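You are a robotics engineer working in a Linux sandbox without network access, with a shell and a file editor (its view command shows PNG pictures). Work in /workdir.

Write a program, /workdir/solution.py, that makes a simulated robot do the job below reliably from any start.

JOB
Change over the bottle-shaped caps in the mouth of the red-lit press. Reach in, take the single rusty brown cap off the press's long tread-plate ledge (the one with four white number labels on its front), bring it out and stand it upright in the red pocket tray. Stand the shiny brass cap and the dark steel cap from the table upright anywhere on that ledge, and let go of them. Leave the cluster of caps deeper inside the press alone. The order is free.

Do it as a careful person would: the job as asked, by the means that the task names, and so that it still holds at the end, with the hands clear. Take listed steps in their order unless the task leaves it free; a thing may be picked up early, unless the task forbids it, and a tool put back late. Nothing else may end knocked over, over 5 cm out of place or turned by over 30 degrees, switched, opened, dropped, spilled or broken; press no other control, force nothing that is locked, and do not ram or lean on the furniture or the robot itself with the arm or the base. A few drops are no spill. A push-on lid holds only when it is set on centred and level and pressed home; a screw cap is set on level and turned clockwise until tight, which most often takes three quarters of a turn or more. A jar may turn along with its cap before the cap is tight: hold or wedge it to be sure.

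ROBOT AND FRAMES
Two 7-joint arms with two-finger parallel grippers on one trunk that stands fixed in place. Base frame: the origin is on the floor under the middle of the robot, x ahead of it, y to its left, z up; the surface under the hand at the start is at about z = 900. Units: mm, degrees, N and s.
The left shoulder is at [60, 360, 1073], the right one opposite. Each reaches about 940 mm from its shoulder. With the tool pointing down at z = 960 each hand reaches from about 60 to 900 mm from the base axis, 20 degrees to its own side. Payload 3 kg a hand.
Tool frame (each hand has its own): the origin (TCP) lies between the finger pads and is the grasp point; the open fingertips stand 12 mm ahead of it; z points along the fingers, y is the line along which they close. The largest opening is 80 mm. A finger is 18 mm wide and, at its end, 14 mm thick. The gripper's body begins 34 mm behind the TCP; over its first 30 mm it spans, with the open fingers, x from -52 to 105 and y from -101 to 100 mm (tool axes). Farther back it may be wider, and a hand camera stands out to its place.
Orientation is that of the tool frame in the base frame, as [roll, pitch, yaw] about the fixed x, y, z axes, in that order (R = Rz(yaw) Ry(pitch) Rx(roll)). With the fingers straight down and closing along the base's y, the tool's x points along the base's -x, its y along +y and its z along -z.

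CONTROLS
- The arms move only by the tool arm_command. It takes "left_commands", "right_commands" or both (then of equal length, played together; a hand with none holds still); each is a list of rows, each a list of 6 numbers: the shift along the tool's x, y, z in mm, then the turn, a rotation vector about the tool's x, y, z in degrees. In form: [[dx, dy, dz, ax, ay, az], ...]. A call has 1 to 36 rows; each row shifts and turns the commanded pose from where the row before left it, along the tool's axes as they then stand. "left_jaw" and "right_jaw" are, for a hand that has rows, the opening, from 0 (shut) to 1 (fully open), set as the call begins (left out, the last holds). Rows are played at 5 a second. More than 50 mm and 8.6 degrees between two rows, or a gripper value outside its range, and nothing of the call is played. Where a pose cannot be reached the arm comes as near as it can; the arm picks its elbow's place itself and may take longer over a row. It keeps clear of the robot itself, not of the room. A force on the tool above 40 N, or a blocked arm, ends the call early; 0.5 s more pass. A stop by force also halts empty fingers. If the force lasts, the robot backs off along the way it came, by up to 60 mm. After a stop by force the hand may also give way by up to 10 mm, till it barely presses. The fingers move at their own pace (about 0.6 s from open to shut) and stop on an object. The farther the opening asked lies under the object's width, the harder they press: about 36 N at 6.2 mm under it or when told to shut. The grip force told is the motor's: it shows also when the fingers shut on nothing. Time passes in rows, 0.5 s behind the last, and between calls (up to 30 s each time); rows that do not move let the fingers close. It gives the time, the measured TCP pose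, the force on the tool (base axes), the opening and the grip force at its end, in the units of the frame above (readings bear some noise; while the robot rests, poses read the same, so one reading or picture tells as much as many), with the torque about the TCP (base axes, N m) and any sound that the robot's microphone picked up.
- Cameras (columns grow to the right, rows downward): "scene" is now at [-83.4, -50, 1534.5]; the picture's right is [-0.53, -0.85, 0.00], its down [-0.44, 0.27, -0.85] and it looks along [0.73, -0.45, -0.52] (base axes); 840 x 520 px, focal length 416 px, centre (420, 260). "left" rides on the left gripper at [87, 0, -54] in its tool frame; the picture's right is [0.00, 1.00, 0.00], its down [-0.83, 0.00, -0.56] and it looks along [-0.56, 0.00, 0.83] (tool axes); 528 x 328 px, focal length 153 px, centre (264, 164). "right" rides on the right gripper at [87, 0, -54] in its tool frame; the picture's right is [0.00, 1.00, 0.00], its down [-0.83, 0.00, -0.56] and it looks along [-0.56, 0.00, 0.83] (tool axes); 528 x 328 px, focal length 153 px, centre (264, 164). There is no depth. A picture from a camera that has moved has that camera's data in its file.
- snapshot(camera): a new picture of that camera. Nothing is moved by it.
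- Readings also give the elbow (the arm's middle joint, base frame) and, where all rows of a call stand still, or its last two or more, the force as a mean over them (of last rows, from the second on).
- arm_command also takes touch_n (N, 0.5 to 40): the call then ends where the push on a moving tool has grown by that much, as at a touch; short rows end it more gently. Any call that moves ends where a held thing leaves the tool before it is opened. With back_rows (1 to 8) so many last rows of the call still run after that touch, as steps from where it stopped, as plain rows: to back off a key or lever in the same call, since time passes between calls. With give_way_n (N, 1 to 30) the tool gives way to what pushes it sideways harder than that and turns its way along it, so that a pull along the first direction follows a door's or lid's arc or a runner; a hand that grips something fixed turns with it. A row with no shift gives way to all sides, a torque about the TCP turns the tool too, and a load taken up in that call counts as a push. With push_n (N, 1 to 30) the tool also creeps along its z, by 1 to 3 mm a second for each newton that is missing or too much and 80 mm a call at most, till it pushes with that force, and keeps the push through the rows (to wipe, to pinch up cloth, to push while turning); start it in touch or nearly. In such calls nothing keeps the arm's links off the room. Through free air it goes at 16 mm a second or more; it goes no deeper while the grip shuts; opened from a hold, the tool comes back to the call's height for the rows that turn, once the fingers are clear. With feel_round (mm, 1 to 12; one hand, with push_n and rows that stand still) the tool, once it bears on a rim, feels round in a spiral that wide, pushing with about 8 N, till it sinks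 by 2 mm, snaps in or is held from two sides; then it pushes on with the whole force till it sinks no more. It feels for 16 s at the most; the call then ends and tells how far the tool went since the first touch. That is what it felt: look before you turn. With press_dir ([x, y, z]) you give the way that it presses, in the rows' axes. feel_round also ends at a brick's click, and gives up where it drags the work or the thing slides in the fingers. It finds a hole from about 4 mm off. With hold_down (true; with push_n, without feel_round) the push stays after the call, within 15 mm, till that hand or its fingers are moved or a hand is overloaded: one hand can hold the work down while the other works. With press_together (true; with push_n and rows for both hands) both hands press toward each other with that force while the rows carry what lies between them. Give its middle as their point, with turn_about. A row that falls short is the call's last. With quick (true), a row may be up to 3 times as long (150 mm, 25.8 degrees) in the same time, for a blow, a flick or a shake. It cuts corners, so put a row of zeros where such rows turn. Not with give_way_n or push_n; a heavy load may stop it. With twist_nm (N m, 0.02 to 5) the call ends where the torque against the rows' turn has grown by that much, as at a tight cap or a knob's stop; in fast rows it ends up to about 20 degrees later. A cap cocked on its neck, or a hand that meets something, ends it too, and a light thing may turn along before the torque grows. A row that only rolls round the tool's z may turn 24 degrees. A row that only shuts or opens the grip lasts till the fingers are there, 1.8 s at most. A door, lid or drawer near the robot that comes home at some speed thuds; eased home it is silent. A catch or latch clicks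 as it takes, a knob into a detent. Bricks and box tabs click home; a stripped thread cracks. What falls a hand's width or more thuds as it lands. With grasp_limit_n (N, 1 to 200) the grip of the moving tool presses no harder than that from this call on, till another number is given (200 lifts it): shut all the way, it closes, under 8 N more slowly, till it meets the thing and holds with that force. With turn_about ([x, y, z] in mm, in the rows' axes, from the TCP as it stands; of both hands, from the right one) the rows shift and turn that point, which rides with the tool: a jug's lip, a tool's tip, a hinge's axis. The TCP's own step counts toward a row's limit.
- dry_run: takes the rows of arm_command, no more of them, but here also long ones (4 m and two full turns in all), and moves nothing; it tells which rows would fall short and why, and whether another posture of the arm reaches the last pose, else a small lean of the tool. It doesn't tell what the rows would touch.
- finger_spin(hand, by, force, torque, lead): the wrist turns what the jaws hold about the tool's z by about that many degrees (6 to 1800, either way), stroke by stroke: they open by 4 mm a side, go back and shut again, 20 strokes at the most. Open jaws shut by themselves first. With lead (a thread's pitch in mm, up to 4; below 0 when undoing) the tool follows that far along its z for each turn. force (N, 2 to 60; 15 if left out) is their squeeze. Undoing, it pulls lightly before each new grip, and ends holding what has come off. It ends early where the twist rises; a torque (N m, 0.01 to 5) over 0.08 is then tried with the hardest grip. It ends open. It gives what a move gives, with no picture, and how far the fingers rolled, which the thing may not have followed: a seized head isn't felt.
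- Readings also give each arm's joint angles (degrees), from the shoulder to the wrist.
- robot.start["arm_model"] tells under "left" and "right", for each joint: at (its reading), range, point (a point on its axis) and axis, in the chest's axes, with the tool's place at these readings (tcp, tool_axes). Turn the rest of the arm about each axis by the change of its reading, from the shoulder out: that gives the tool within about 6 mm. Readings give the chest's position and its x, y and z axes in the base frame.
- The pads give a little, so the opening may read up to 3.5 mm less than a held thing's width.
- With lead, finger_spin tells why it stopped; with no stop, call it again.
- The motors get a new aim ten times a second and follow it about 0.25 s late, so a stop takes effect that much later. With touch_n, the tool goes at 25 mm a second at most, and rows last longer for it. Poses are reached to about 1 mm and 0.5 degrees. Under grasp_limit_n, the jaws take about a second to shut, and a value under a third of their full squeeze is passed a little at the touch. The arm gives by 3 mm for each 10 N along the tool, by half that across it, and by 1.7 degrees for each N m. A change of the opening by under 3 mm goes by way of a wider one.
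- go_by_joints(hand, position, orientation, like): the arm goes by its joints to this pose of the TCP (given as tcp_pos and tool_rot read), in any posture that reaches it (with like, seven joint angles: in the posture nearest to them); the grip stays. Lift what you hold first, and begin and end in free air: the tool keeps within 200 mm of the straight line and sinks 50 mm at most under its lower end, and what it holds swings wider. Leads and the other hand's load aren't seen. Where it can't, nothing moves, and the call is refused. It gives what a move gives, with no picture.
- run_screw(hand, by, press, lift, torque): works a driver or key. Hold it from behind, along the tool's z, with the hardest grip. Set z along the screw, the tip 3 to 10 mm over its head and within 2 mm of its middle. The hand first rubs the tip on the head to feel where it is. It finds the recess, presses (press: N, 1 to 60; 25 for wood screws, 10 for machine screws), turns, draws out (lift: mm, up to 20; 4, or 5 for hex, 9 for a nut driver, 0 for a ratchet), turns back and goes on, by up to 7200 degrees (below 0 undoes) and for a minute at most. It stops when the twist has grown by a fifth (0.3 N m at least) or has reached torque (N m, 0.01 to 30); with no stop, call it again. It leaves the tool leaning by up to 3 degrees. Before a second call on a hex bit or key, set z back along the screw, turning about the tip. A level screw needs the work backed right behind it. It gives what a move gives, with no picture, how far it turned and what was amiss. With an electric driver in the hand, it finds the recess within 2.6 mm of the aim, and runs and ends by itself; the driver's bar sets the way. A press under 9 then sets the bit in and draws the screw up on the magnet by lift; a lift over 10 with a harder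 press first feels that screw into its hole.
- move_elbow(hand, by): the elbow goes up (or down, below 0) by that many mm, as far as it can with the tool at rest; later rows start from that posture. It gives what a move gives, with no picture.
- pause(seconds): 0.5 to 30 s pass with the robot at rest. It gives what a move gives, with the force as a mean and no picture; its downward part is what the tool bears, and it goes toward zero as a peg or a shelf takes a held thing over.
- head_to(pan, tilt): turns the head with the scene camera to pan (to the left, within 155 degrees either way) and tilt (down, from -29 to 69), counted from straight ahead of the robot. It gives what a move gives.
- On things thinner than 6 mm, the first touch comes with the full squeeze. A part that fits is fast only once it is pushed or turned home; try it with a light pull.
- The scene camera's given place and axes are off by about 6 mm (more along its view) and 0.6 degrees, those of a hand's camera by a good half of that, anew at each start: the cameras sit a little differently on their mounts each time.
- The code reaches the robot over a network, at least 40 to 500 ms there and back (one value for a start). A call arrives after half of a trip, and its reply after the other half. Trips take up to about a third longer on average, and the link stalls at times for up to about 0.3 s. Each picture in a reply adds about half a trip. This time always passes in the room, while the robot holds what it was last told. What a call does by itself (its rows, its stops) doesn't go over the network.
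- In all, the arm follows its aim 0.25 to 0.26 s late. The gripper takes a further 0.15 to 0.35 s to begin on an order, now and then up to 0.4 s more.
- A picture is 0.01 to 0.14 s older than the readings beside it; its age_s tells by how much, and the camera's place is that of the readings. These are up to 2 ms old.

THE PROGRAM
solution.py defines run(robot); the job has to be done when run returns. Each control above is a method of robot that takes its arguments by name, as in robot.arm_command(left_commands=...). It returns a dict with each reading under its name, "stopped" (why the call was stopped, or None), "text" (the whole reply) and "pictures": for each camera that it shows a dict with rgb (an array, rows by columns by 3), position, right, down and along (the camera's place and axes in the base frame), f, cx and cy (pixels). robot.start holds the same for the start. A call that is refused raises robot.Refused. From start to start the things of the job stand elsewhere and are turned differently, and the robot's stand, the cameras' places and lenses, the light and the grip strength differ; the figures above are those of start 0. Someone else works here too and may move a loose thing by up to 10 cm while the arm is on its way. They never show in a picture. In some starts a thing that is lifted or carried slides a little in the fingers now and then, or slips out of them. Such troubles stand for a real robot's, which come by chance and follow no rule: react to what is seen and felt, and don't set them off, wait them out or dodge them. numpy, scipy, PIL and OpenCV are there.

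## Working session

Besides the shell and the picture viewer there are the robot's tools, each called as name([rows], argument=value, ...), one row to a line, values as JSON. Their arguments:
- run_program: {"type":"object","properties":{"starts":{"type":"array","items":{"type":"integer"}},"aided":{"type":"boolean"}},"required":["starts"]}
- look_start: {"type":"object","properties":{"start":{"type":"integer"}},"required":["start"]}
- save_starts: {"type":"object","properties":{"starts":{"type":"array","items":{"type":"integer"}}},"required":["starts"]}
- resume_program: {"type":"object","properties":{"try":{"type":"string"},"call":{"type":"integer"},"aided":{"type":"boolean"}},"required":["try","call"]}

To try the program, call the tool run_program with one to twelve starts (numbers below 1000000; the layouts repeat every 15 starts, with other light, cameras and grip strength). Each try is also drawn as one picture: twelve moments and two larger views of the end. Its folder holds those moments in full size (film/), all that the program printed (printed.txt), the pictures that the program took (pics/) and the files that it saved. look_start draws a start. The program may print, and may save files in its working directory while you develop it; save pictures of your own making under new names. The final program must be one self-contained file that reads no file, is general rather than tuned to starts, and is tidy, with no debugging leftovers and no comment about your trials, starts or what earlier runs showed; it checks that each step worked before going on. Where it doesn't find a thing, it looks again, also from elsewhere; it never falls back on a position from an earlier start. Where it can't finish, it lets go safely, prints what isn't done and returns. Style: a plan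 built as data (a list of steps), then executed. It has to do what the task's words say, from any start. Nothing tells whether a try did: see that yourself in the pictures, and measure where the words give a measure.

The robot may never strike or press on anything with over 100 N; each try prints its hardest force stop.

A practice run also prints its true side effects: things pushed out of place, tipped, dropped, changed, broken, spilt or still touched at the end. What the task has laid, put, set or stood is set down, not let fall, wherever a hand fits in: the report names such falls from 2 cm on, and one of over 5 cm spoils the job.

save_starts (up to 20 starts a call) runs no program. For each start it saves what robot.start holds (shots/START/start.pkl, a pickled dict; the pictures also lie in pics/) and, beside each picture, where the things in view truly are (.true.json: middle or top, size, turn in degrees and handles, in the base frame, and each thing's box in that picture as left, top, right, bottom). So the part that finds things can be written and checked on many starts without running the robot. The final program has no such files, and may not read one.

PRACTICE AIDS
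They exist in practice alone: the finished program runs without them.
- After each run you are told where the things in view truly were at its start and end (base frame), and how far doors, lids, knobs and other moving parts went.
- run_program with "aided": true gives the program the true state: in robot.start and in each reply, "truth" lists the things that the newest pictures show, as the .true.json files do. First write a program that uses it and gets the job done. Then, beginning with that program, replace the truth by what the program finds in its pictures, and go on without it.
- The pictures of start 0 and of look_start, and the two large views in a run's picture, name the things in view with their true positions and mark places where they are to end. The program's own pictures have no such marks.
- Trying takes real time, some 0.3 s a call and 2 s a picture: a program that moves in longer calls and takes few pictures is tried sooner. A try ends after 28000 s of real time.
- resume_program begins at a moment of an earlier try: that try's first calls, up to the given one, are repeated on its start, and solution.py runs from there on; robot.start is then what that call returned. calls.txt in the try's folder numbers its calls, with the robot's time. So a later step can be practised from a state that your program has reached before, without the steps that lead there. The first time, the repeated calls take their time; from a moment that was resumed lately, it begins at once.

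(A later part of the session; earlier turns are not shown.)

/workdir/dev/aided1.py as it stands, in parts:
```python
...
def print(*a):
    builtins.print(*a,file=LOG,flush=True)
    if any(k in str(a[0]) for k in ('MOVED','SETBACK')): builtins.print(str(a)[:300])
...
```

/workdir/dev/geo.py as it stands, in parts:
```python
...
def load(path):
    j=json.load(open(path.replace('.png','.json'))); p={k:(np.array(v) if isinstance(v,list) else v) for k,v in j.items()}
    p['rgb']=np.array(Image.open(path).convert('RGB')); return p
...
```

run_program(starts=[125,121,140,141,142,143,144,145,146,147,148,149], aided=true)

```text
start 125: the program ran to its end; ended at 193 s after 105 calls; force stops 0; side effects: none; picture: runs/019_start125/film.png
truly, at the start (base frame, mm): rusty cap middle [829.0, -411.0, 1205.0], turned 97.0 degrees; pocket tray middle [363.0, -430.0, 915.0], turned -90.0 degrees; brass master cap middle [365.0, -223.0, 939.0], turned 78.0 degrees; tread plate ledge top [855.0, -100.0, 1166.0], turned -90.0 degrees; stock steel cap middle [388.0, -112.0, 939.0], turned 34.0 degrees; right start button middle [485.0, -355.0, 962.0], slid to -0.0 (shut 0.0, open 4.0)
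truly, at the end (base frame, mm): rusty cap middle [397.0, -494.0, 945.0], turned -88.0 degrees; pocket tray middle [363.0, -430.0, 915.0], turned -90.0 degrees; brass master cap middle [831.0, -201.0, 1205.0], turned -133.0 degrees; tread plate ledge top [855.0, -100.0, 1166.0], turned -90.0 degrees; stock steel cap middle [832.0, -352.0, 1205.0], turned -145.0 degrees; right start button middle [485.0, -355.0, 962.0], slid to -0.0 (shut 0.0, open 4.0); scouring sponge middle [543.0, -210.0, 916.0]; pocket tray middle [561.0, -560.0, 915.0], turned -93.0 degrees
truly, parts that move: right start button slides from 0 (shut) to 4 (open) mm: -0 at the start, -0 to -0 on the way, -0 at the end; parts scale tare button slides from 0 (shut) to 2 (open) mm: -0 at the start, -0 to -0 on the way, -0 at the end; right pin carriage slides from 0 (shut) to 485 (open) mm: 215 at the start, 215 to 215 on the way, 215 at the end; left start button slides from 0 (shut) to 4 (open) mm: -0 at the start, -0 to -0 on the way, -0 at the end; inner right press ram slides from 0 (shut) to 92 (open) mm: 0.1 at the start, 0.1 to 0.1 on the way, 0.1 at the end
All three caps stand in their places.
cpu 24 clock 193.1

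start 121: the program ran to its end; ended at 703 s after 356 calls; force stops 0; side effects: cap rusty tipped; picture: runs/019_start121/film.png
truly, at the start (base frame, mm): rusty cap middle [892.0, -364.0, 1205.0], turned -46.0 degrees; pocket tray middle [317.0, -380.0, 915.0], turned -90.0 degrees; brass master cap middle [322.0, -202.0, 939.0], turned 148.0 degrees; tread plate ledge top [905.0, -50.0, 1166.0], turned -90.0 degrees; stock steel cap middle [347.0, 22.0, 939.0], turned 49.0 degrees; right start button middle [535.0, -305.0, 962.0], slid to -0.0 (shut 0.0, open 4.0)
truly, at the end (base frame, mm): rusty cap middle [470.0, -96.0, 918.0], turned 108.0 degrees; pocket tray middle [317.0, -380.0, 915.0], turned -90.0 degrees; brass master cap middle [880.0, -201.0, 1205.0], turned -92.0 degrees; tread plate ledge top [905.0, -50.0, 1166.0], turned -90.0 degrees; stock steel cap middle [885.0, -352.0, 1205.0], turned 15.0 degrees; right start button middle [535.0, -305.0, 962.0], slid to -0.0 (shut 0.0, open 4.0); pocket tray middle [515.0, -510.0, 915.0], turned -93.0 degrees; scouring sponge middle [494.0, -163.0, 916.0]
truly, parts that move: right start button slides from 0 (shut) to 4 (open) mm: -0 at the start, -0 to -0 on the way, -0 at the end; gauge plunger slides from 0 (shut) to 32 (open) mm: -0 at the start, -0 to -0 on the way, -0 at the end; parts scale tare button slides from 0 (shut) to 2 (open) mm: -0 at the start, -0 to -0 on the way, -0 at the end; right pin carriage slides from 0 (shut) to 485 (open) mm: 215 at the start, 215 to 215 on the way, 215 at the end; left start button slides from 0 (shut) to 4 (open) mm: -0 at the start, -0 to -0 on the way, -0 at the end; ring lift switch turns from 0 (shut) to 60 (open)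 degrees: 0 at the start, 0 to 0 on the way, 0 at the end
stand the rusty cap in the tray: the fingers are empty
stand the rusty cap in the tray: the fingers are empty
stand the rusty cap in the tray: the fingers are empty
stand the rusty cap in the tray: the fingers are empty
stand the rusty cap in the tray: the arm finds no way there
stand the rusty cap in the tray: the arm finds no way there
stand the rusty cap in the tray: the arm finds no way there
stand the rusty cap in the tray: the arm finds no way there
stand the rusty cap in the tray: the arm finds no way there
stand the steel cap on the ledge: the fingers are empty
check the rusty cap: the arm finds no way there
check the rusty cap: the arm finds no way there
check the rusty cap: the arm finds no way there
check the rusty cap: the arm finds no way there
check the rusty cap: the arm finds no way there
check the rusty cap: the arm finds no way there
check the rusty cap: the arm finds no way there
check the rusty cap: the arm finds no way there
check the rusty cap: the arm finds no way there
Not done: the rusty cap is not known to stand in the tray
cpu 184 clock 702.9

start 140: the program ran to its end; ended at 227 s after 118 calls; force stops 0; side effects: none; picture: runs/019_start140/film.png
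truly, at the start (base frame, mm): rusty cap middle [829.0, -411.0, 1205.0], turned 97.0 degrees; pocket tray middle [363.0, -430.0, 915.0], turned -90.0 degrees; brass master cap middle [365.0, -223.0, 939.0], turned 78.0 degrees; tread plate ledge top [855.0, -100.0, 1166.0], turned -90.0 degrees; stock steel cap middle [388.0, -112.0, 939.0], turned 34.0 degrees; left start button middle [485.0, 155.0, 962.0], slid to -0.0 (shut 0.0, open 4.0); right start button middle [485.0, -355.0, 962.0], slid to -0.0 (shut 0.0, open 4.0)
truly, at the end (base frame, mm): rusty cap middle [392.0, -493.0, 945.0], turned -113.0 degrees; pocket tray middle [363.0, -430.0, 915.0], turned -90.0 degrees; brass master cap middle [837.0, -200.0, 1205.0], turned -132.0 degrees; tread plate ledge top [855.0, -100.0, 1166.0], turned -90.0 degrees; stock steel cap middle [833.0, -349.0, 1205.0], turned -145.0 degrees; right start button middle [485.0, -355.0, 962.0], slid to -0.0 (shut 0.0, open 4.0); scouring sponge middle [543.0, -210.0, 916.0]; pocket tray middle [561.0, -560.0, 915.0], turned -93.0 degrees
truly, parts that move: left start button slides from 0 (shut) to 4 (open) mm: -0 at the start, -0 to -0 on the way, -0 at the end; right start button slides from 0 (shut) to 4 (open) mm: -0 at the start, -0 to -0 on the way, -0 at the end; gauge plunger slides from 0 (shut) to 32 (open) mm: -0 at the start, -0 to -0 on the way, -0 at the end; parts scale tare button slides from 0 (shut) to 2 (open) mm: -0 at the start, -0 to -0 on the way, -0 at the end; right pin carriage slides from 0 (shut) to 485 (open) mm: 215 at the start, 215 to 215 on the way, 215 at the end; inner right press ram slides from 0 (shut) to 92 (open) mm: 0.1 at the start, 0.1 to 0.1 on the way, 0.1 at the end
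All three caps stand in their places.
cpu 28 clock 226.8

start 141: the program ran to its end; ended at 1090 s after 541 calls; force stops 23, the hardest at 52 N; side effects: cap rusty tipped; cap master tipped; cap master was dropped, not set down; rusty cap was let fall 4 cm into its place; picture: runs/019_start141/film.png
truly, at the start (base frame, mm): rusty cap middle [905.0, 313.0, 1205.0], turned -112.0 degrees; pocket tray middle [316.0, 320.0, 915.0], turned -90.0 degrees; brass master cap middle [298.0, 488.0, 939.0], turned 33.0 degrees; tread plate ledge top [905.0, 650.0, 1166.0], turned -90.0 degrees; stock steel cap middle [339.0, 584.0, 939.0], turned -177.0 degrees; breaker box door middle [587.0, -722.0, 1102.0], turned to 0.0 degrees (shut 0.0, open 115.0); wash pan middle [515.0, -350.0, 948.0], turned -90.0 degrees; right start button middle [535.0, 395.0, 962.0], slid to -0.0 (shut 0.0, open 4.0); scouring sponge middle [496.0, 540.0, 916.0]
truly, at the end (base frame, mm): rusty cap middle [964.0, 255.0, 1184.0], turned -21.0 degrees; pocket tray middle [316.0, 320.0, 915.0], turned -90.0 degrees; brass master cap middle [262.0, 102.0, 918.0], turned -49.0 degrees; tread plate ledge top [905.0, 650.0, 1166.0], turned -90.0 degrees; stock steel cap middle [889.0, 389.0, 1205.0], turned -166.0 degrees; gauge plunger middle [295.0, -90.0, 1152.0], slid to -0.0 (shut 0.0, open 32.0); parts scale tare button middle [469.0, -155.0, 919.0], slid to -0.0 (shut 0.0, open 2.0); pocket tray middle [511.0, 184.0, 915.0], turned -93.0 degrees; parts scale middle [555.0, -100.0, 909.0], turned -90.0 degrees
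truly, parts that move: breaker box door turns from 0 (shut) to 115 (open) degrees: 0 at the start, 0 to 0 on the way, 0 at the end; right start button slides from 0 (shut) to 4 (open) mm: -0 at the start, -0 to 0.5 on the way, -0 at the end; gauge plunger slides from 0 (shut) to 32 (open) mm: -0 at the start, -0 to -0 on the way, -0 at the end; parts scale tare button slides from 0 (shut) to 2 (open) mm: -0 at the start, -0 to -0 on the way, -0 at the end; right pin carriage slides from 0 (shut) to 485 (open) mm: 215 at the start, 215 to 215 on the way, 215 at the end; right press ram slides from 0 (shut) to 92 (open) mm: 0.1 at the start, 0.1 to 0.1 on the way, 0.1 at the end; left start button slides from 0 (shut) to 4 (open) mm: -0 at the start, -0 to -0 on the way, -0 at the end
nd): the force on the tool passed its limit at 40 N (the readings are from after the stop); the commanded pose is now the measured one
check the brass cap: stopped (left hand): the force on the tool passed its limit at 40 N (the readings are from after the stop); the commanded pose is now the measured one
check the brass cap: stopped (left hand): the force on the tool passed its limit at 40 N (the readings are from after the stop); the commanded pose is now the measured one
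check the rusty cap: stopped (left hand): the force on the tool passed its limit at 40 N (the readings are from after the stop); the commanded pose is now the measured one
check the rusty cap: stopped (left hand): the force on the tool passed its limit at 40 N (the readings are from after the stop); the commanded pose is now the measured one
check the rusty cap: stopped (left hand): the force on the tool passed its limit at 46 N (the readings are from after the stop); the commanded pose is now the measured one
check the brass cap: stopped (left hand): the force on the tool passed its limit at 50 N (the readings are from after the stop); the commanded pose is now the measured one
check the brass cap: stopped (left hand): the force on the tool passed its limit at 47 N (the readings are from after the stop); the commanded pose is now the measured one
check the brass cap: stopped (left hand): the force on the tool passed its limit at 46 N (the readings are from after the stop); the commanded pose is now the measured one
check the rusty cap: stopped (left hand): the force on the tool passed its limit at 45 N (the readings are from after the stop); the commanded pose is now the measured one
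check the rusty cap: stopped (left hand): the force on the tool passed its limit at 45 N (the readings are from after the stop); the commanded pose is now the measured one
check the rusty cap: stopped (left hand): the force on the tool passed its limit at 52 N (the readings are from after the stop); the commanded pose is now the measured one
take the hand clear: stopped (left hand): the force on the tool passed its limit at 43 N (the readings are from after the stop); the commanded pose is now the measured one
take the hand clear: stopped (left hand): the force on the tool passed its limit at 42 N (the readings are from after the stop); the commanded pose is now the measured one
Not done: the rusty cap is not known to stand in the tray; the brass cap is not known to stand on the ledge
cpu 164 clock 1089.9

start 142: the program ran to its end; ended at 185 s after 106 calls; force stops 0; side effects: none; picture: runs/019_start142/film.png
truly, at the start (base frame, mm): rusty cap middle [872.0, -483.0, 1205.0], turned -59.0 degrees; pocket tray middle [289.0, -480.0, 915.0], turned -90.0 degrees; brass master cap middle [290.0, -297.0, 939.0], turned 167.0 degrees; tread plate ledge top [855.0, -150.0, 1166.0], turned -90.0 degrees; stock steel cap middle [321.0, 18.0, 939.0], turned 143.0 degrees; left start button middle [485.0, 105.0, 962.0], slid to -0.0 (shut 0.0, open 4.0); right start button middle [485.0, -405.0, 962.0], slid to -0.0 (shut 0.0, open 4.0)
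truly, at the end (base frame, mm): rusty cap middle [321.0, -543.0, 945.0], turned 127.0 degrees; pocket tray middle [289.0, -480.0, 915.0], turned -90.0 degrees; brass master cap middle [835.0, -200.0, 1205.0], turned -63.0 degrees; tread plate ledge top [855.0, -150.0, 1166.0], turned -90.0 degrees; stock steel cap middle [835.0, -351.0, 1205.0], turned -167.0 degrees; right start button middle [485.0, -405.0, 962.0], slid to -0.0 (shut 0.0, open 4.0); scouring sponge middle [469.0, -260.0, 916.0]; pocket tray middle [487.0, -610.0, 915.0], turned -93.0 degrees
truly, parts that move: left start button slides from 0 (shut) to 4 (open) mm: -0 at the start, -0 to -0 on the way, -0 at the end; right start button slides from 0 (shut) to 4 (open) mm: -0 at the start, -0 to -0 on the way, -0 at the end; parts scale tare button slides from 0 (shut) to 2 (open) mm: -0 at the start, -0 to -0 on the way, -0 at the end; right pin carriage slides from 0 (shut) to 485 (open) mm: 215 at the start, 215 to 215 on the way, 215 at the end; right press ram slides from 0 (shut) to 92 (open) mm: 0.1 at the start, 0.1 to 0.1 on the way, 0.1 at the end; inner right press ram slides from 0 (shut) to 92 (open) mm: 0.1 at the start, 0.1 to 0.1 on the way, 0.1 at the end
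All three caps stand in their places.
cpu 24 clock 184.9

start 143: the program ran to its end; ended at 191 s after 114 calls; force stops 0; side effects: none; picture: runs/019_start143/film.png
truly, at the start (base frame, mm): rusty cap middle [917.0, -368.0, 1205.0], turned -128.0 degrees; pocket tray middle [296.0, -380.0, 915.0], turned -90.0 degrees; brass master cap middle [292.0, -161.0, 939.0], turned -10.0 degrees; tread plate ledge top [905.0, -50.0, 1166.0], turned -90.0 degrees; stock steel cap middle [329.0, 158.0, 939.0], turned -79.0 degrees; right start button middle [535.0, -305.0, 962.0], slid to -0.0 (shut 0.0, open 4.0)
truly, at the end (base frame, mm): rusty cap middle [328.0, -443.0, 945.0], turned 67.0 degrees; pocket tray middle [296.0, -380.0, 915.0], turned -90.0 degrees; brass master cap middle [882.0, -198.0, 1205.0], turned 131.0 degrees; tread plate ledge top [905.0, -50.0, 1166.0], turned -90.0 degrees; stock steel cap middle [884.0, -349.0, 1205.0], turned -69.0 degrees; right start button middle [535.0, -305.0, 962.0], slid to -0.0 (shut 0.0, open 4.0); pocket tray middle [494.0, -510.0, 915.0], turned -93.0 degrees; scouring sponge middle [476.0, -160.0, 916.0]
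truly, parts that move: right start button slides from 0 (shut) to 4 (open) mm: -0 at the start, -0 to -0 on the way, -0 at the end; right pin carriage slides from 0 (shut) to 485 (open) mm: 215 at the start, 215 to 215 on the way, 215 at the end; right press ram slides from 0 (shut) to 92 (open) mm: 0.1 at the start, 0.1 to 0.1 on the way, 0.1 at the end; gauge plunger slides from 0 (shut) to 32 (open) mm: -0 at the start, -0 to -0 on the way, -0 at the end; parts scale tare button slides from 0 (shut) to 2 (open) mm: -0 at the start, -0 to -0 on the way, -0 at the end; left start button slides from 0 (shut) to 4 (open) mm: -0 at the start, -0 to -0 on the way, -0 at the end; inner right press ram slides from 0 (shut) to 92 (open) mm: 0.1 at the start, 0.1 to 0.1 on the way, 0.1 at the end
All three caps stand in their places.
cpu 26 clock 190.7

start 144: the program ran to its end; ended at 397 s after 226 calls; force stops 0; side effects: none; picture: runs/019_start144/film.png
truly, at the start (base frame, mm): rusty cap middle [868.0, -413.0, 1205.0], turned 13.0 degrees; pocket tray middle [338.0, -424.0, 915.0], turned 65.0 degrees; brass master cap middle [342.0, -233.0, 939.0], turned -124.0 degrees; tread plate ledge top [855.0, -100.0, 1166.0], turned -90.0 degrees; stock steel cap middle [360.0, -116.0, 939.0], turned -139.0 degrees
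truly, at the end (base frame, mm): rusty cap middle [341.0, -496.0, 945.0], turned 159.0 degrees; pocket tray middle [338.0, -424.0, 915.0], turned 65.0 degrees; brass master cap middle [836.0, -250.0, 1205.0], turned -126.0 degrees; tread plate ledge top [855.0, -100.0, 1166.0], turned -90.0 degrees; stock steel cap middle [840.0, -399.0, 1205.0], turned -159.0 degrees; right start button middle [485.0, -355.0, 962.0], slid to -0.0 (shut 0.0, open 4.0); scouring sponge middle [531.0, -210.0, 916.0]; pocket tray middle [549.0, -560.0, 915.0], turned -93.0 degrees
truly, parts that move: right start button slides from 0 (shut) to 4 (open) mm: -0 at the start, -0 to -0 on the way, -0 at the end; gauge plunger slides from 0 (shut) to 32 (open) mm: -0 at the start, -0 to -0 on the way, -0 at the end; parts scale tare button slides from 0 (shut) to 2 (open) mm: -0 at the start, -0 to -0 on the way, -0 at the end; right pin carriage slides from 0 (shut) to 485 (open) mm: 215 at the start, 215 to 215 on the way, 215 at the end; right press ram slides from 0 (shut) to 92 (open) mm: 0.1 at the start, 0.1 to 0.1 on the way, 0.1 at the end; left start button slides from 0 (shut) to 4 (open) mm: -0 at the start, -0 to -0 on the way, -0 at the end; inner right press ram slides from 0 (shut) to 92 (open) mm: 0.1 at the start, 0.1 to 0.1 on the way, 0.1 at the end
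stand the steel cap on the ledge: the fingers are empty
stand the steel cap on the ledge: the fingers are empty
stand the steel cap on the ledge: the fingers are empty
stand the brass cap on the ledge: the fingers are empty
All three caps stand in their places.
cpu 56 clock 397.0

start 145: the program ran to its end; ended at 259 s after 151 calls; force stops 0; side effects: none; picture: runs/019_start145/film.png
truly, at the start (base frame, mm): rusty cap middle [835.0, -330.0, 1205.0], turned -90.0 degrees; pocket tray middle [279.0, -330.0, 915.0], turned -90.0 degrees; brass master cap middle [267.0, -120.0, 939.0], turned -131.0 degrees; tread plate ledge top [855.0, 0.0, 1166.0], turned -90.0 degrees; stock steel cap middle [311.0, 36.0, 939.0], turned 28.0 degrees
truly, at the end (base frame, mm): rusty cap middle [311.0, -393.0, 945.0], turned 118.0 degrees; pocket tray middle [279.0, -330.0, 915.0], turned -90.0 degrees; brass master cap middle [834.0, -197.0, 1205.0], turned 2.0 degrees; tread plate ledge top [855.0, 0.0, 1166.0], turned -90.0 degrees; stock steel cap middle [835.0, -347.0, 1205.0], turned 73.0 degrees; right start button middle [485.0, -255.0, 962.0], slid to -0.0 (shut 0.0, open 4.0); pocket tray middle [477.0, -460.0, 915.0], turned -93.0 degrees; scouring sponge middle [459.0, -110.0, 916.0]
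truly, parts that move: right start button slides from 0 (shut) to 4 (open) mm: -0 at the start, -0 to -0 on the way, -0 at the end; parts scale tare button slides from 0 (shut) to 2 (open) mm: -0 at the start, -0 to -0 on the way, -0 at the end; right pin carriage slides from 0 (shut) to 485 (open) mm: 215 at the start, 215 to 215 on the way, 215 at the end; right press ram slides from 0 (shut) to 92 (open) mm: 0.1 at the start, 0.1 to 0.1 on the way, 0.1 at the end; left start button slides from 0 (shut) to 4 (open) mm: -0 at the start, -0 to -0 on the way, -0 at the end
stand the steel cap on the ledge: the fingers are empty
All three caps stand in their places.
cpu 36 clock 258.9

start 146: the program ran to its end; ended at 183 s after 106 calls; force stops 0; side effects: none; picture: runs/019_start146/film.png
truly, at the start (base frame, mm): rusty cap middle [912.0, -269.0, 1205.0], turned 47.0 degrees; pocket tray middle [282.0, -280.0, 915.0], turned -90.0 degrees; brass master cap middle [278.0, -72.0, 939.0], turned -82.0 degrees; tread plate ledge top [905.0, 50.0, 1166.0], turned -90.0 degrees; stock steel cap middle [302.0, 102.0, 939.0], turned 37.0 degrees
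truly, at the end (base frame, mm): rusty cap middle [313.0, -344.0, 945.0], turned -104.0 degrees; pocket tray middle [282.0, -280.0, 915.0], turned -90.0 degrees; brass master cap middle [882.0, -198.0, 1205.0], turned 47.0 degrees; tread plate ledge top [905.0, 50.0, 1166.0], turned -90.0 degrees; stock steel cap middle [883.0, -349.0, 1205.0], turned -94.0 degrees; right start button middle [535.0, -205.0, 962.0], slid to -0.0 (shut 0.0, open 4.0); pocket tray middle [480.0, -410.0, 915.0], turned -93.0 degrees; gauge plunger middle [295.0, -690.0, 1152.0], slid to -0.0 (shut 0.0, open 32.0); scouring sponge middle [462.0, -60.0, 916.0]
truly, parts that move: gauge plunger slides from 0 (shut) to 32 (open) mm: -0 at the start, -0 to -0 on the way, -0 at the end; right start button slides from 0 (shut) to 4 (open) mm: -0 at the start, -0 to -0 on the way, -0 at the end; right pin carriage slides from 0 (shut) to 485 (open) mm: 215 at the start, 215 to 215 on the way, 215 at the end; right press ram slides from 0 (shut) to 92 (open) mm: 0.1 at the start, 0.1 to 0.1 on the way, 0.1 at the end; parts scale tare button slides from 0 (shut) to 2 (open) mm: -0 at the start, -0 to -0 on the way, -0 at the end; left start button slides from 0 (shut) to 4 (open) mm: -0 at the start, -0 to -0 on the way, -0 at the end
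All three caps stand in their places.
cpu 23 clock 182.8

start 147: the program ran to its end; ended at 500 s after 245 calls; force stops 0; side effects: none; picture: runs/019_start147/film.png
truly, at the start (base frame, mm): rusty cap middle [879.0, -421.0, 1205.0], turned -102.0 degrees; pocket tray middle [377.0, -430.0, 915.0], turned -90.0 degrees; brass master cap middle [347.0, -255.0, 939.0], turned -112.0 degrees; tread plate ledge top [855.0, -100.0, 1166.0], turned -90.0 degrees; stock steel cap middle [406.0, -75.0, 939.0], turned 64.0 degrees; right start button middle [485.0, -355.0, 962.0], slid to -0.0 (shut 0.0, open 4.0); left start button middle [485.0, 155.0, 962.0], slid to -0.0 (shut 0.0, open 4.0)
truly, at the end (base frame, mm): rusty cap middle [409.0, -493.0, 945.0], turned 73.0 degrees; pocket tray middle [377.0, -430.0, 915.0], turned -90.0 degrees; brass master cap middle [835.0, -223.0, 1205.0], turned 8.0 degrees; tread plate ledge top [855.0, -100.0, 1166.0], turned -90.0 degrees; stock steel cap middle [835.0, -374.0, 1205.0], turned -97.0 degrees; right start button middle [485.0, -355.0, 962.0], slid to -0.0 (shut 0.0, open 4.0); scouring sponge middle [557.0, -210.0, 916.0]; pocket tray middle [575.0, -560.0, 915.0], turned -93.0 degrees
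truly, parts that move: right start button slides from 0 (shut) to 4 (open) mm: -0 at the start, -0 to -0 on the way, -0 at the end; left start button slides from 0 (shut) to 4 (open) mm: -0 at the start, -0 to -0 on the way, -0 at the end; parts scale tare button slides from 0 (shut) to 2 (open) mm: -0 at the start, -0 to -0 on the way, -0 at the end; right pin carriage slides from 0 (shut) to 485 (open) mm: 215 at the start, 215 to 215 on the way, 215 at the end; right press ram slides from 0 (shut) to 92 (open) mm: 0.1 at the start, 0.1 to 0.1 on the way, 0.1 at the end; inner right press ram slides from 0 (shut) to 92 (open) mm: 0.1 at the start, 0.1 to 0.1 on the way, 0.1 at the end
stand the steel cap on the ledge: the cap slid down to its neck, and was set back
stand the steel cap on the ledge: the cap slid down to its neck, and was set back
stand the steel cap on the ledge: the fingers are empty
stand the steel cap on the ledge: the fingers are empty
All three caps stand in their places.
cpu 55 clock 500.0

start 148: the program ran to its end; ended at 233 s after 111 calls; force stops 0; side effects: none; picture: runs/019_start148/film.png
truly, at the start (base frame, mm): rusty cap middle [867.0, -273.0, 1205.0], turned -105.0 degrees; pocket tray middle [325.0, -280.0, 915.0], turned -90.0 degrees; brass master cap middle [289.0, -107.0, 939.0], turned 159.0 degrees; tread plate ledge top [905.0, 50.0, 1166.0], turned -90.0 degrees; stock steel cap middle [335.0, 203.0, 939.0], turned -154.0 degrees; left start button middle [535.0, 305.0, 962.0], slid to -0.0 (shut 0.0, open 4.0)
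truly, at the end (base frame, mm): rusty cap middle [358.0, -343.0, 945.0], turned 104.0 degrees; pocket tray middle [325.0, -280.0, 915.0], turned -90.0 degrees; brass master cap middle [882.0, -202.0, 1205.0], turned -80.0 degrees; tread plate ledge top [905.0, 50.0, 1166.0], turned -90.0 degrees; stock steel cap middle [883.0, -350.0, 1205.0], turned 177.0 degrees; right start button middle [535.0, -205.0, 962.0], slid to -0.0 (shut 0.0, open 4.0); pocket tray middle [523.0, -410.0, 915.0], turned -93.0 degrees; gauge plunger middle [295.0, -690.0, 1152.0], slid to -0.0 (shut 0.0, open 32.0); scouring sponge middle [505.0, -60.0, 916.0]
truly, parts that move: left start button slides from 0 (shut) to 4 (open) mm: -0 at the start, -0 to -0 on the way, -0 at the end; gauge plunger slides from 0 (shut) to 32 (open) mm: -0 at the start, -0 to -0 on the way, -0 at the end; right start button slides from 0 (shut) to 4 (open) mm: -0 at the start, -0 to -0 on the way, -0 at the end; parts scale tare button slides from 0 (shut) to 2 (open) mm: -0 at the start, -0 to -0 on the way, -0 at the end; right pin carriage slides from 0 (shut) to 485 (open) mm: 215 at the start, 215 to 215 on the way, 215 at the end; right press ram slides from 0 (shut) to 92 (open) mm: 0.1 at the start, 0.1 to 0.1 on the way, 0.1 at the end
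All three caps stand in their places.
cpu 23 clock 233.2

start 149: the program ran to its end; ended at 222 s after 107 calls; force stops 0; side effects: none; picture: runs/019_start149/film.png
truly, at the start (base frame, mm): rusty cap middle [875.0, -361.0, 1205.0], turned 91.0 degrees; pocket tray middle [369.0, -380.0, 915.0], turned -90.0 degrees; brass master cap middle [368.0, -216.0, 939.0], turned -4.0 degrees; tread plate ledge top [855.0, -50.0, 1166.0], turned -90.0 degrees; stock steel cap middle [385.0, -87.0, 939.0], turned 51.0 degrees; left start button middle [485.0, 205.0, 962.0], slid to -0.0 (shut 0.0, open 4.0)
truly, at the end (base frame, mm): rusty cap middle [398.0, -444.0, 945.0], turned -104.0 degrees; pocket tray middle [369.0, -380.0, 915.0], turned -90.0 degrees; brass master cap middle [832.0, -197.0, 1205.0], turned 107.0 degrees; tread plate ledge top [855.0, -50.0, 1166.0], turned -90.0 degrees; stock steel cap middle [830.0, -346.0, 1205.0], turned -119.0 degrees; right start button middle [485.0, -305.0, 962.0], slid to -0.0 (shut 0.0, open 4.0); pocket tray middle [567.0, -510.0, 915.0], turned -93.0 degrees; scouring sponge middle [549.0, -160.0, 916.0]
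truly, parts that move: left start button slides from 0 (shut) to 4 (open) mm: -0 at the start, -0 to -0 on the way, -0 at the end; gauge plunger slides from 0 (shut) to 32 (open) mm: -0 at the start, -0 to -0 on the way, -0 at the end; right start button slides from 0 (shut) to 4 (open) mm: -0 at the start, -0 to -0 on the way, -0 at the end; parts scale tare button slides from 0 (shut) to 2 (open) mm: -0 at the start, -0 to -0 on the way, -0 at the end; right pin carriage slides from 0 (shut) to 485 (open) mm: 215 at the start, 215 to 215 on the way, 215 at the end; right press ram slides from 0 (shut) to 92 (open) mm: 0.1 at the start, 0.1 to 0.1 on the way, 0.1 at the end; inner right press ram slides from 0 (shut) to 92 (open) mm: 0.1 at the start, 0.1 to 0.1 on the way, 0.1 at the end
All three caps stand in their places.
cpu 24 clock 222.2
```

```bash
cd /workdir/dev; cat why.py | head -30; cat lg.py; cat pics.py; python why.py 019_start141 2>&1 | cut -c1-200 | head -60
```

```text
"""why.py RUN: the calls just before each recover that was not caused by a loss"""
import sys,pickle,subprocess
for d in sys.argv[1:]:
    start,calls=pickle.load(open('/workdir/runs/'+d+'/calls.pkl','rb'))
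    msgs=[l.split(': ',1)[1].strip() for l in open('/workdir/runs/'+d+'/printed.txt') if ': ' in l and not l.startswith('Not done')]
    ends=[n for n,c in enumerate(calls,1) if c[3][:2]==['play','set_jaw'] and 'recover' in c[3] or ('set_jaw' in c[3] and 'recover' in c[3])]
    print(d,msgs); print('  recover ends at',ends)
import sys,pickle,numpy as np
d=sys.argv[1]; a=int(sys.argv[2]); b=int(sys.argv[3]); want=sys.argv[4] if len(sys.argv)>4 else ''
start,calls=pickle.load(open('/workdir/runs/'+d+'/calls.pkl','rb'))
for n,(name,kw,o,st) in enumerate(calls,1):
    if not a<=n<=b or name=='pause': continue
    st=[x.strip('_') for x in st if x not in('play','run','_run','carry_out','<genexpr>','<module>','swing','_go','_look','move_cap','_look_from','_put','_put_on_level')][:3]
    if o=='refused': print(n,'REFUSED',st); continue
    side=kw.get('hand') or kw.get('camera') or ('left' if 'left_commands' in kw else 'right')
    if name=='snapshot':
        T=[(t['name'][:5],[int(x) for x in t['centre']],t.get('tilt'),t.get('yaw')) for t in o.get('truth',[]) if t['name'] in('rusty cap','brass master cap','stock steel cap') and want in t['name'] and not (t['centre'][0]>1000 and t['centre'][2]<1100)]
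        print(n,'SNAP','<'.join(st),*T if want else '')
    else: print(n,name[:3],'<'.join(st),[int(x) for x in o.get(side+'_tcp_pos',[])],o.get(side+'_grip_width',''),(o.get('stopped') or '')[:20])
exec(open('/workdir/dev/rp.py').read())
ims=[]; S=None
for a in sys.argv[1:]:
    if '_' in a: S={n:e for n,_,e in snaps(a)}; continue
    n=min(k for k in S if k>=int(a))
    im=np.array(list(S[n]['pictures'].values())[0]['rgb'])[...,:3].copy(); cv2.putText(im,str(n),(3,14),0,0.5,(0,255,255),1); ims.append(im)
mont(ims,2 if len(ims)<=4 else 3,'/tmp/a.png',1 if len(ims)<=4 else 0.85)
019_start141 ['the fingers are empty', 'the arm finds no way there', 'the arm finds no way there', 'the arm finds no way there', 'the arm finds no way there', 'the arm finds no way there', 'the finger
  recover ends at [31, 43, 53, 63, 73, 83, 85, 102, 123, 140, 158, 175, 193, 195, 212, 234, 266, 268, 274, 279, 280, 300, 322, 395, 416, 479, 489, 499, 501, 503, 509, 514, 515, 517, 519, 521, 522, 524
```

View /workdir/runs/019_start141/film.png

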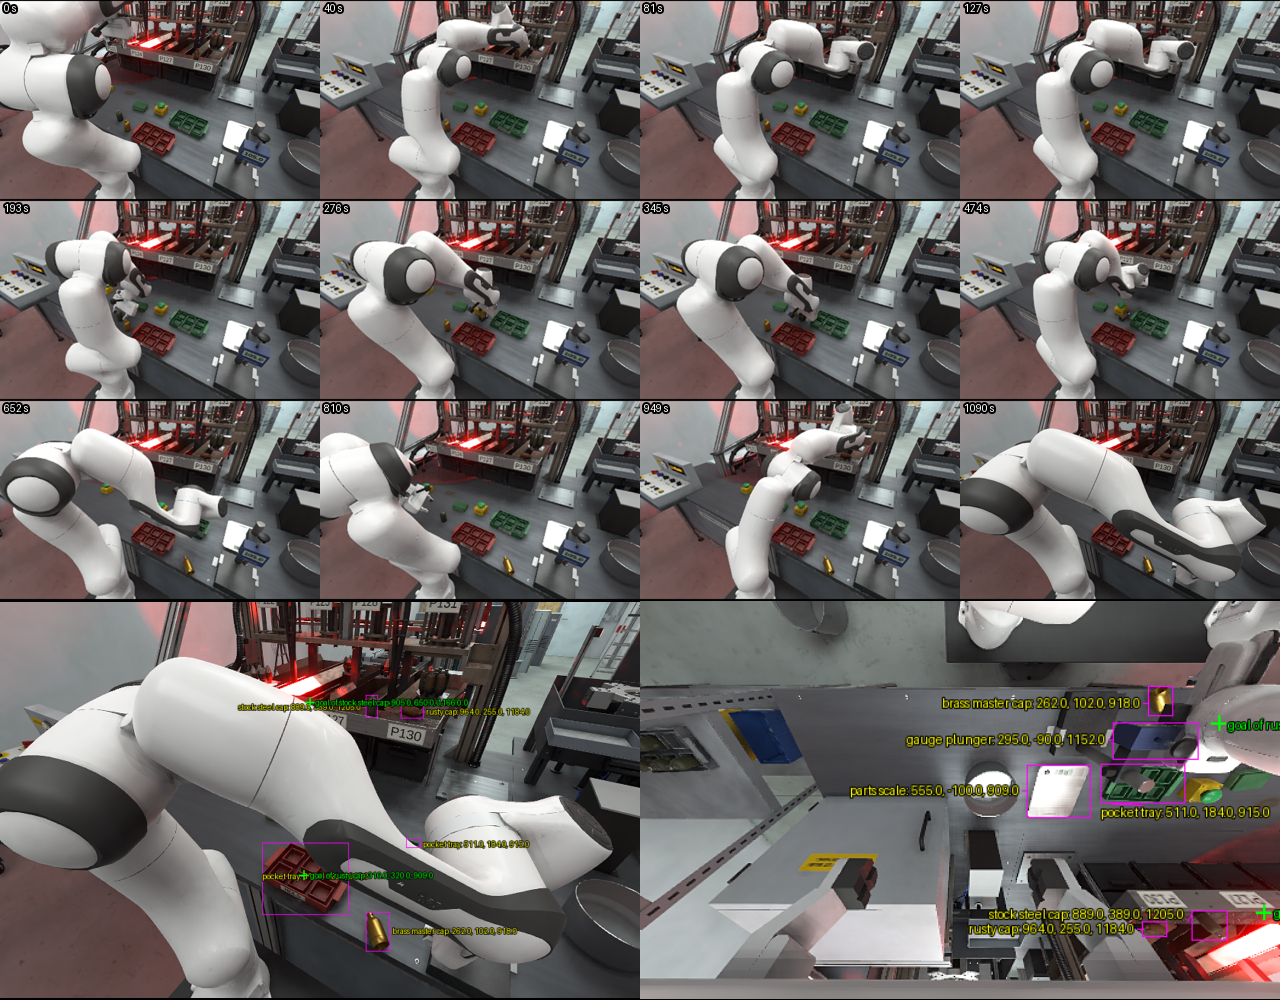

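```bash
cd /workdir/dev; cut -c1-110 ../runs/019_start141/printed.txt | uniq -c; python lg.py 019_start141 22 60 rusty | cut -c1-150
```

```text
      1 stand the rusty cap in the tray: the fingers are empty
      5 stand the rusty cap in the tray: the arm finds no way there
      1 stand the steel cap on the ledge: the fingers are empty
      5 stand the steel cap on the ledge: the fingers met something beside the cap
      2 stand the brass cap on the ledge: the fingers are empty
      2 stand the brass cap on the ledge: stopped (left hand): the force on the tool passed its limit at 40 N (the rea
      1 stand the brass cap on the ledge: stopped (left hand): the arm was blocked; the commanded pose is now the meas
      2 stand the brass cap on the ledge: stopped (left hand): the force on the tool passed its limit at 40 N (the rea
      3 check the brass cap: stopped (left hand): the force on the tool passed its limit at 40 N (the readings are fro
      1 check the steel cap: the fingers are empty
      1 check the steel cap: the fingers met something beside the cap
      1 check the steel cap: the cap slid down to its neck, and was set back
      1 check the steel cap: the fingers are empty
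      3 check the rusty cap: the arm finds no way there
      3 check the brass cap: stopped (left hand): the force on the tool passed its limit at 40 N (the readings are fro
      2 check the rusty cap: stopped (left hand): the force on the tool passed its limit at 40 N (the readings are fro
      1 check the rusty cap: stopped (left hand): the force on the tool passed its limit at 46 N (the readings are fro
      1 check the brass cap: stopped (left hand): the force on the tool passed its limit at 50 N (the readings are fro
      1 check the brass cap: stopped (left hand): the force on the tool passed its limit at 47 N (the readings are fro
      1 check the brass cap: stopped (left hand): the force on the tool passed its limit at 46 N (the readings are fro
      2 check the rusty cap: stopped (left hand): the force on the tool passed its limit at 45 N (the readings are fro
      1 check the rusty cap: stopped (left hand): the force on the tool passed its limit at 52 N (the readings are fro
      1 take the hand clear: stopped (left hand): the force on the tool passed its limit at 43 N (the readings are fro
      1 take the hand clear: stopped (left hand): the force on the tool passed its limit at 42 N (the readings are fro
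      1 Not done: the rusty cap is not known to stand in the tray; the brass cap is not known to stand on the ledge
      1 cpu 164 clock 1089.9
22 SNAP pick ('rusty', [905, 313, 1205], 0, -112.0)
23 arm glide<close_on_standing<pick [906, 313, 1212] 79.9 
25 SNAP close_on_standing<pick ('rusty', [905, 313, 1205], 0, -112.0)
26 arm glide<close_on_standing<pick [904, 313, 1210] 79.9 
27 arm set_jaw<grip<close_on_standing [904, 313, 1210] 36.0 
28 arm glide<pick [905, 314, 1251] 36.0 
29 arm glide<pick [830, 324, 1324] 0.0 stopped in row 8 (le
30 arm glide<recover [830, 325, 1289] 0.0 
31 arm set_jaw<recover [830, 325, 1290] 79.9 
32 go_ survey<search<locate [780, 313, 1321] 79.9 
34 SNAP survey<search<locate ('rusty', [964, 255, 1184], 90, -21.0)
35 go_ inspect<search<locate [862, 255, 1283] 79.9 
37 SNAP inspect<search<locate ('rusty', [964, 255, 1184], 90, -21.0)
38 go_ inspect<search<locate [803, 213, 1357] 79.9 
39 go_ inspect<search<locate [776, 188, 1270] 79.9 
41 SNAP inspect<search<locate ('rusty', [964, 255, 1184], 90, -21.0)
42 arm glide<recover [777, 187, 1270] 79.9 
43 arm set_jaw<recover [777, 187, 1270] 79.9 
44 go_ inspect<locate [803, 210, 1356] 79.9 
45 go_ inspect<locate [862, 255, 1283] 79.9 
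47 SNAP inspect<locate ('rusty', [964, 255, 1184], 90, -21.0)
48 go_ inspect<locate [803, 212, 1358] 79.9 
49 go_ inspect<locate [777, 187, 1271] 79.9 
51 SNAP inspect<locate ('rusty', [964, 255, 1184], 90, -21.0)
52 arm glide<recover [776, 187, 1271] 79.9 
53 arm set_jaw<recover [776, 187, 1271] 79.9 
54 go_ inspect<locate [803, 210, 1357] 79.9 
55 go_ inspect<locate [861, 255, 1282] 79.9 
57 SNAP inspect<locate ('rusty', [964, 255, 1184], 90, -21.0)
58 go_ inspect<locate [802, 212, 1357] 79.9 
59 go_ inspect<locate [777, 188, 1270] 79.9 
```

```bash
cd /workdir/dev; grep -n "stopped\|REFUSED" ../runs/019_start141/log.txt | grep -v "changed by as much" | cut -c1-170 | head -40
```

```text
29:29 55.1 arm_command glide<_pick<move_cap [830.6, 324.2, 1324.4] 0.0 stopped in row 8 (left hand): the held thing left the tool; the commanded pose is now the measured 
101:101 210.8 go_by_joints swing<_go<_hover<_put_on_level<_put_on_ledge<_put [812.5, 388.3, 1320.7] 0.0 stopped (left hand): the held thing left the tool; the commanded p
211:211 422.4 go_by_joints swing<_go<_hover<_put_on_level<_put_on_ledge<_put [804.9, 402.6, 1312.3] 0.0 stopped (left hand): the held thing left the tool; the commanded p
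233:233 464.3 arm_command glide<recover [795.8, 516.1, 961.7] 0.0 stopped in row 1 (left hand): the held thing left the tool; the commanded pose is now the measured one
257:257 512.9 go_by_joints swing<_go<_hover<_put_on_level<_put_on_table<_put [508.0, -27.5, 1049.5] 36.8 stopped (left hand): the force on the tool passed its limit at 40
258:258 515.6 go_by_joints swing<_go<_hover<_put_on_level<_put_on_table<_put [502.6, -21.9, 1051.8] 36.8 stopped (left hand): the force on the tool passed its limit at 40
259:259 518.3 go_by_joints swing<_go<_hover<_put_on_level<_put_on_table<_put [500.0, -20.2, 1053.0] 36.8 stopped (left hand): the arm was blocked; the commanded pose is n
260:260 521.0 go_by_joints swing<_go<_hover<_put_on_level<_put_on_table<_put [488.2, -19.4, 1052.4] 36.8 stopped (left hand): the force on the tool passed its limit at 40
261:261 523.6 go_by_joints swing<_go<_hover<_put_on_level<_put_on_table<_put [483.7, -18.1, 1052.2] 36.8 stopped (left hand): the force on the tool passed its limit at 40
262:262 526.2 go_by_joints swing<_go<_hover<_put_on_level<_put_on_table<let_go [479.2, -17.1, 1050.6] 36.8 stopped (left hand): the force on the tool passed its limit at 
265:265 531.3 arm_command glide<_release<let_go [475.7, -13.5, 1058.4] 79.8 stopped in row 3 (left hand): the force on the tool passed its limit at 40 N (the readings are
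267:267 535.0 go_by_joints swing<_go<_look_from<_inspect<_locate<move_cap [471.8, -8.2, 1077.4] 79.8 stopped (left hand): the force on the tool passed its limit at 40 N (
273:273 546.7 go_by_joints swing<_go<_look_from<_inspect<_search<_locate [421.2, -21.6, 1131.4] 79.2 stopped (left hand): the force on the tool passed its limit at 40 N (
278:278 555.2 go_by_joints swing<_go<_look_from<_inspect<_search<_locate [308.4, 18.6, 1088.8] 79.9 stopped (left hand): the force on the tool passed its limit at 40 N (t
298:298 597.4 arm_command glide<_pick<move_cap<check_cap [466.8, 349.8, 965.4] 0.0 stopped in row 5 (left hand): the held thing left the tool; the commanded pose is now t
415:415 834.9 go_by_joints swing<_go<_hover<_put_on_level<_put_on_ledge<_put [647.7, 604.9, 1211.3] 0.0 stopped (left hand): the held thing left the tool; the commanded p
502:502 1020.0 go_by_joints swing<_go<_look_from<_inspect<_locate<move_cap [442.9, -18.8, 1136.7] 79.7 stopped (left hand): the force on the tool passed its limit at 40 N
508:508 1032.0 go_by_joints swing<_go<_look_from<_inspect<_search<_locate [250.3, 28.1, 1058.8] 79.7 stopped (left hand): the force on the tool passed its limit at 40 N (
513:513 1041.6 go_by_joints swing<_go<_look_from<_inspect<_search<_locate [249.6, 39.4, 1054.2] 79.7 stopped (left hand): the force on the tool passed its limit at 40 N (
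516:516 1046.9 go_by_joints swing<_go<_look_from<_inspect<_locate<move_cap [256.7, 36.1, 1058.0] 79.7 stopped (left hand): the force on the tool passed its limit at 40 N 
518:518 1050.5 go_by_joints swing<_go<_look_from<_survey<_search<_locate [270.2, 23.6, 1068.0] 79.7 stopped (left hand): the force on the tool passed its limit at 40 N (t
520:520 1054.0 go_by_joints swing<_go<_look_from<_survey<_search<_locate [268.1, 22.5, 1067.8] 79.7 stopped (left hand): the force on the tool passed its limit at 46 N (t
523:523 1059.2 go_by_joints swing<_go<_look_from<_survey<_search<_locate [265.3, 16.7, 1068.2] 79.7 stopped (left hand): the force on the tool passed its limit at 50 N (t
525:525 1062.6 go_by_joints swing<_go<_look_from<_survey<_search<_locate [263.1, 15.4, 1068.1] 79.7 stopped (left hand): the force on the tool passed its limit at 47 N (t
527:527 1065.9 go_by_joints swing<_go<_look_from<_survey<_search<_locate [261.0, 14.2, 1068.4] 79.7 stopped (left hand): the force on the tool passed its limit at 46 N (t
530:530 1071.1 go_by_joints swing<_go<_look_from<_survey<_search<_locate [258.5, 10.2, 1068.7] 79.7 stopped (left hand): the force on the tool passed its limit at 45 N (t
532:532 1074.4 go_by_joints swing<_go<_look_from<_survey<_search<_locate [256.4, 7.6, 1068.9] 79.7 stopped (left hand): the force on the tool passed its limit at 45 N (th
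534:534 1077.6 go_by_joints swing<_go<_look_from<_survey<_search<_locate [254.0, 6.5, 1069.1] 79.7 stopped (left hand): the force on the tool passed its limit at 52 N (th
537:537 1082.8 go_by_joints swing<_go<clear_hand [253.8, 6.4, 1069.5] 79.7 stopped (left hand): the force on the tool passed its limit at 43 N (the readings are from afte
539:539 1086.2 go_by_joints swing<_go<clear_hand [253.7, 6.9, 1070.6] 79.7 stopped (left hand): the force on the tool passed its limit at 42 N (the readings are from afte
```

```bash
cd /workdir/dev; python lg.py 019_start141 196 268 brass | cut -c1-130; python - <<'E'
import pickle
start,calls=pickle.load(open('/workdir/runs/019_start141/calls.pkl','rb'))
seen={}
for c in calls:
    if c[2]!='refused':
        for t in c[2].get('truth',[]): seen[t['name']+str([round(x/50) for x in t.get('centre',t.get('top'))])]=t
for k,t in seen.items():
    if 'cap' not in k: print({a:b for a,b in t.items() if a not in('box','handles')})
E
```

```text
196 go_ go_to_grasp<pick [405, 484, 1092] 79.6 
197 go_ go_to_grasp<pick [310, 558, 1025] 79.6 
199 SNAP pick ('brass', [298, 488, 939], 0, 33.0)
200 arm glide<close_on_standing<pick [298, 486, 944] 79.6 
202 SNAP close_on_standing<pick ('brass', [298, 488, 939], 0, 33.0)
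203 arm glide<close_on_standing<pick [298, 488, 944] 79.6 
204 arm set_jaw<grip<close_on_standing [298, 488, 945] 36.1 
205 arm glide<pick [298, 488, 987] 36.1 
206 arm glide<pick [310, 556, 1053] 36.1 
208 SNAP check_hold<pick ('brass', [310, 557, 1048], 0, 33.0)
209 go_ hover<put_on_ledge [483, 606, 1112] 36.1 
210 go_ hover<put_on_ledge [674, 545, 1208] 36.1 
211 go_ hover<put_on_ledge [804, 402, 1312] 0.0 stopped (left hand):
212 arm set_jaw<recover [804, 403, 1312] 80.1 
213 go_ survey<search<locate [783, 475, 1321] 80.1 
215 SNAP survey<search<locate ('brass', [807, 527, 918], 90, 141.0)
216 go_ inspect<search<locate [694, 497, 1107] 80.1 
217 go_ inspect<search<locate [739, 500, 1040] 80.1 
219 SNAP inspect<search<locate ('brass', [807, 527, 918], 90, 141.0)
220 go_ inspect<search<locate [728, 442, 1020] 80.1 
221 go_ inspect<search<locate [742, 414, 1057] 80.1 
222 go_ inspect<search<locate [742, 414, 976] 80.1 
224 SNAP inspect<search<locate ('brass', [807, 527, 918], 90, 141.0)
225 go_ go_to_grasp<pick [757, 464, 1006] 80.1 
227 SNAP pick ('brass', [807, 527, 918], 90, 141.0)
228 arm set_jaw<close_on_lying<pick [757, 464, 1006] 54.1 
229 arm glide<close_on_lying<pick [780, 493, 954] 54.1 
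230 arm creep<close_on_lying<pick [795, 516, 919] 54.1 
231 arm set_jaw<grip<close_on_lying [795, 516, 920] 36.8 
232 arm glide<pick [796, 516, 961] 0.0 
233 arm glide<recover [795, 516, 961] 0.0 stopped in row 1 (le
234 arm set_jaw<recover [796, 515, 962] 79.8 
235 go_ survey<search<locate [676, 350, 1022] 79.8 
237 SNAP survey<search<locate ('brass', [797, 512, 918], 90, 140.0)
238 go_ inspect<search<locate [685, 411, 1027] 79.8 
239 go_ inspect<search<locate [713, 465, 1060] 79.8 
241 SNAP inspect<search<locate ('brass', [797, 512, 918], 90, 140.0)
242 go_ inspect<search<locate [669, 415, 987] 79.8 
243 go_ inspect<search<locate [773, 383, 976] 79.8 
245 SNAP inspect<search<locate ('brass', [797, 512, 918], 90, 140.0)
246 go_ go_to_grasp<pick [750, 454, 1010] 79.8 
248 SNAP pick ('brass', [797, 512, 918], 90, 140.0)
249 arm set_jaw<close_on_lying<pick [750, 454, 1010] 53.5 
250 arm glide<close_on_lying<pick [772, 481, 958] 53.5 
251 arm creep<close_on_lying<pick [786, 497, 918] 53.5 
252 arm set_jaw<grip<close_on_lying [786, 498, 918] 36.7 
253 arm glide<pick [785, 498, 960] 36.7 
254 arm glide<pick [748, 455, 1041] 36.8 
256 SNAP check_hold<pick ('brass', [760, 468, 1039], 91, 139.0)
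257 go_ hover<put_on_table [508, -27, 1049] 36.8 stopped (left hand):
258 go_ hover<put_on_table [502, -21, 1051] 36.8 stopped (left hand):
259 go_ hover<put_on_table [500, -20, 1053] 36.8 stopped (left hand):
260 go_ hover<put_on_table [488, -19, 1052] 36.8 stopped (left hand):
261 go_ hover<put_on_table [483, -18, 1052] 36.8 stopped (left hand):
262 go_ hover<put_on_table<let_go [479, -17, 1050] 36.8 stopped (left hand):
263 arm creep<let_go [479, -17, 1049] 36.8 stopped in row 2 (le
264 arm set_jaw<release<let_go [479, -17, 1049] 79.8 
265 arm glide<release<let_go [475, -13, 1058] 79.8 stopped in row 3 (le
266 arm set_jaw<recover<let_go [475, -13, 1058] 79.8 
267 go_ inspect<locate [471, -8, 1077] 79.8 stopped (left hand):
268 arm set_jaw<recover [472, -8, 1076] 79.8 
{'name': 'pocket tray', 'centre': [316.0, 320.0, 915.0], 'size': [232.0, 136.0, 30.0], 'yaw': -90.0, 'tilt': 0, 'foot_top_z': [900.0, 930.0]}
{'name': 'tread plate ledge', 'top': [905.0, 650.0, 1166.0], 'size': [960.0, 120.0], 'yaw': -90.0}
{'name': 'breaker box door', 'centre': [587.0, -722.0, 1102.0], 'moves': 'turns', 'axis': [0.0, 0.0, 1.0], 'pivot': [578.0, -954.0, 1000.0], 'now': 0.0, 'shut_open': [0.0, 115.0]}
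{'name': 'wash pan', 'centre': [515.0, -350.0, 948.0], 'size': [172.0, 168.0, 95.0], 'yaw': -90.0, 'tilt': 0, 'foot_top_z': [900.0, 995.0]}
{'name': 'right start button', 'centre': [535.0, 395.0, 962.0], 'moves': 'slides', 'axis': [0.0, 0.0, -1.0], 'now': -0.0, 'shut_open': [0.0, 4.0]}
{'name': 'pocket tray', 'centre': [511.0, 184.0, 915.0], 'size': [232.0, 136.0, 30.0], 'yaw': -93.0, 'tilt': 0, 'foot_top_z': [900.0, 930.0]}
{'name': 'scouring sponge', 'centre': [496.0, 540.0, 916.0], 'corners': [[532.0, 500.0, 903.0], [519.0, 589.0, 903.0], [460.0, 580.0, 917.0], [473.0, 491.0, 929.0]], 'top_z': 932.0}
{'name': 'gauge plunger', 'centre': [295.0, -90.0, 1152.0], 'moves': 'slides', 'axis': [0.0, 0.0, -1.0], 'now': -0.0, 'shut_open': [0.0, 32.0]}
{'name': 'parts scale', 'centre': [555.0, -100.0, 909.0], 'size': [170.0, 220.0, 18.0], 'yaw': -90.0, 'tilt': 0, 'foot_top_z': [900.0, 918.0]}
{'name': 'parts scale tare button', 'centre': [469.0, -155.0, 919.0], 'moves': 'slides', 'axis': [0.0, 0.0, -1.0], 'now': -0.0, 'shut_open': [0.0, 2.0]}
{'name': 'right reject bin', 'centre': [1066.0, 265.0, 967.0], 'size': [206.0, 238.0, 135.0], 'yaw': -90.0, 'tilt': 0, 'foot_top_z': [900.0, 1035.0]}
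{'name': 'inner right reject bin', 'centre': [1066.0, 522.0, 967.0], 'size': [206.0, 238.0, 135.0], 'yaw': -90.0, 'tilt': 0, 'foot_top_z': [900.0, 1035.0]}
{'name': 'right pin carriage', 'centre': [1285.0, 264.0, 1172.0], 'moves': 'slides', 'axis': [1.0, 0.0, 0.0], 'now': 215.0, 'shut_open': [0.0, 485.0]}
{'name': 'right press ram', 'centre': [1280.0, 254.0, 1450.0], 'moves': 'slides', 'axis': [0.0, 0.0, -1.0], 'now': 0.1, 'shut_open': [0.0, 92.0]}
{'name': 'inner left reject bin', 'centre': [1066.0, 778.0, 967.0], 'size': [206.0, 238.0, 135.0], 'yaw': -90.0, 'tilt': 0, 'foot_top_z': [900.0, 1035.0]}
{'name': 'left start button', 'centre': [535.0, 905.0, 962.0], 'moves': 'slides', 'axis': [0.0, 0.0, -1.0], 'now': -0.0, 'shut_open': [0.0, 4.0]}
```

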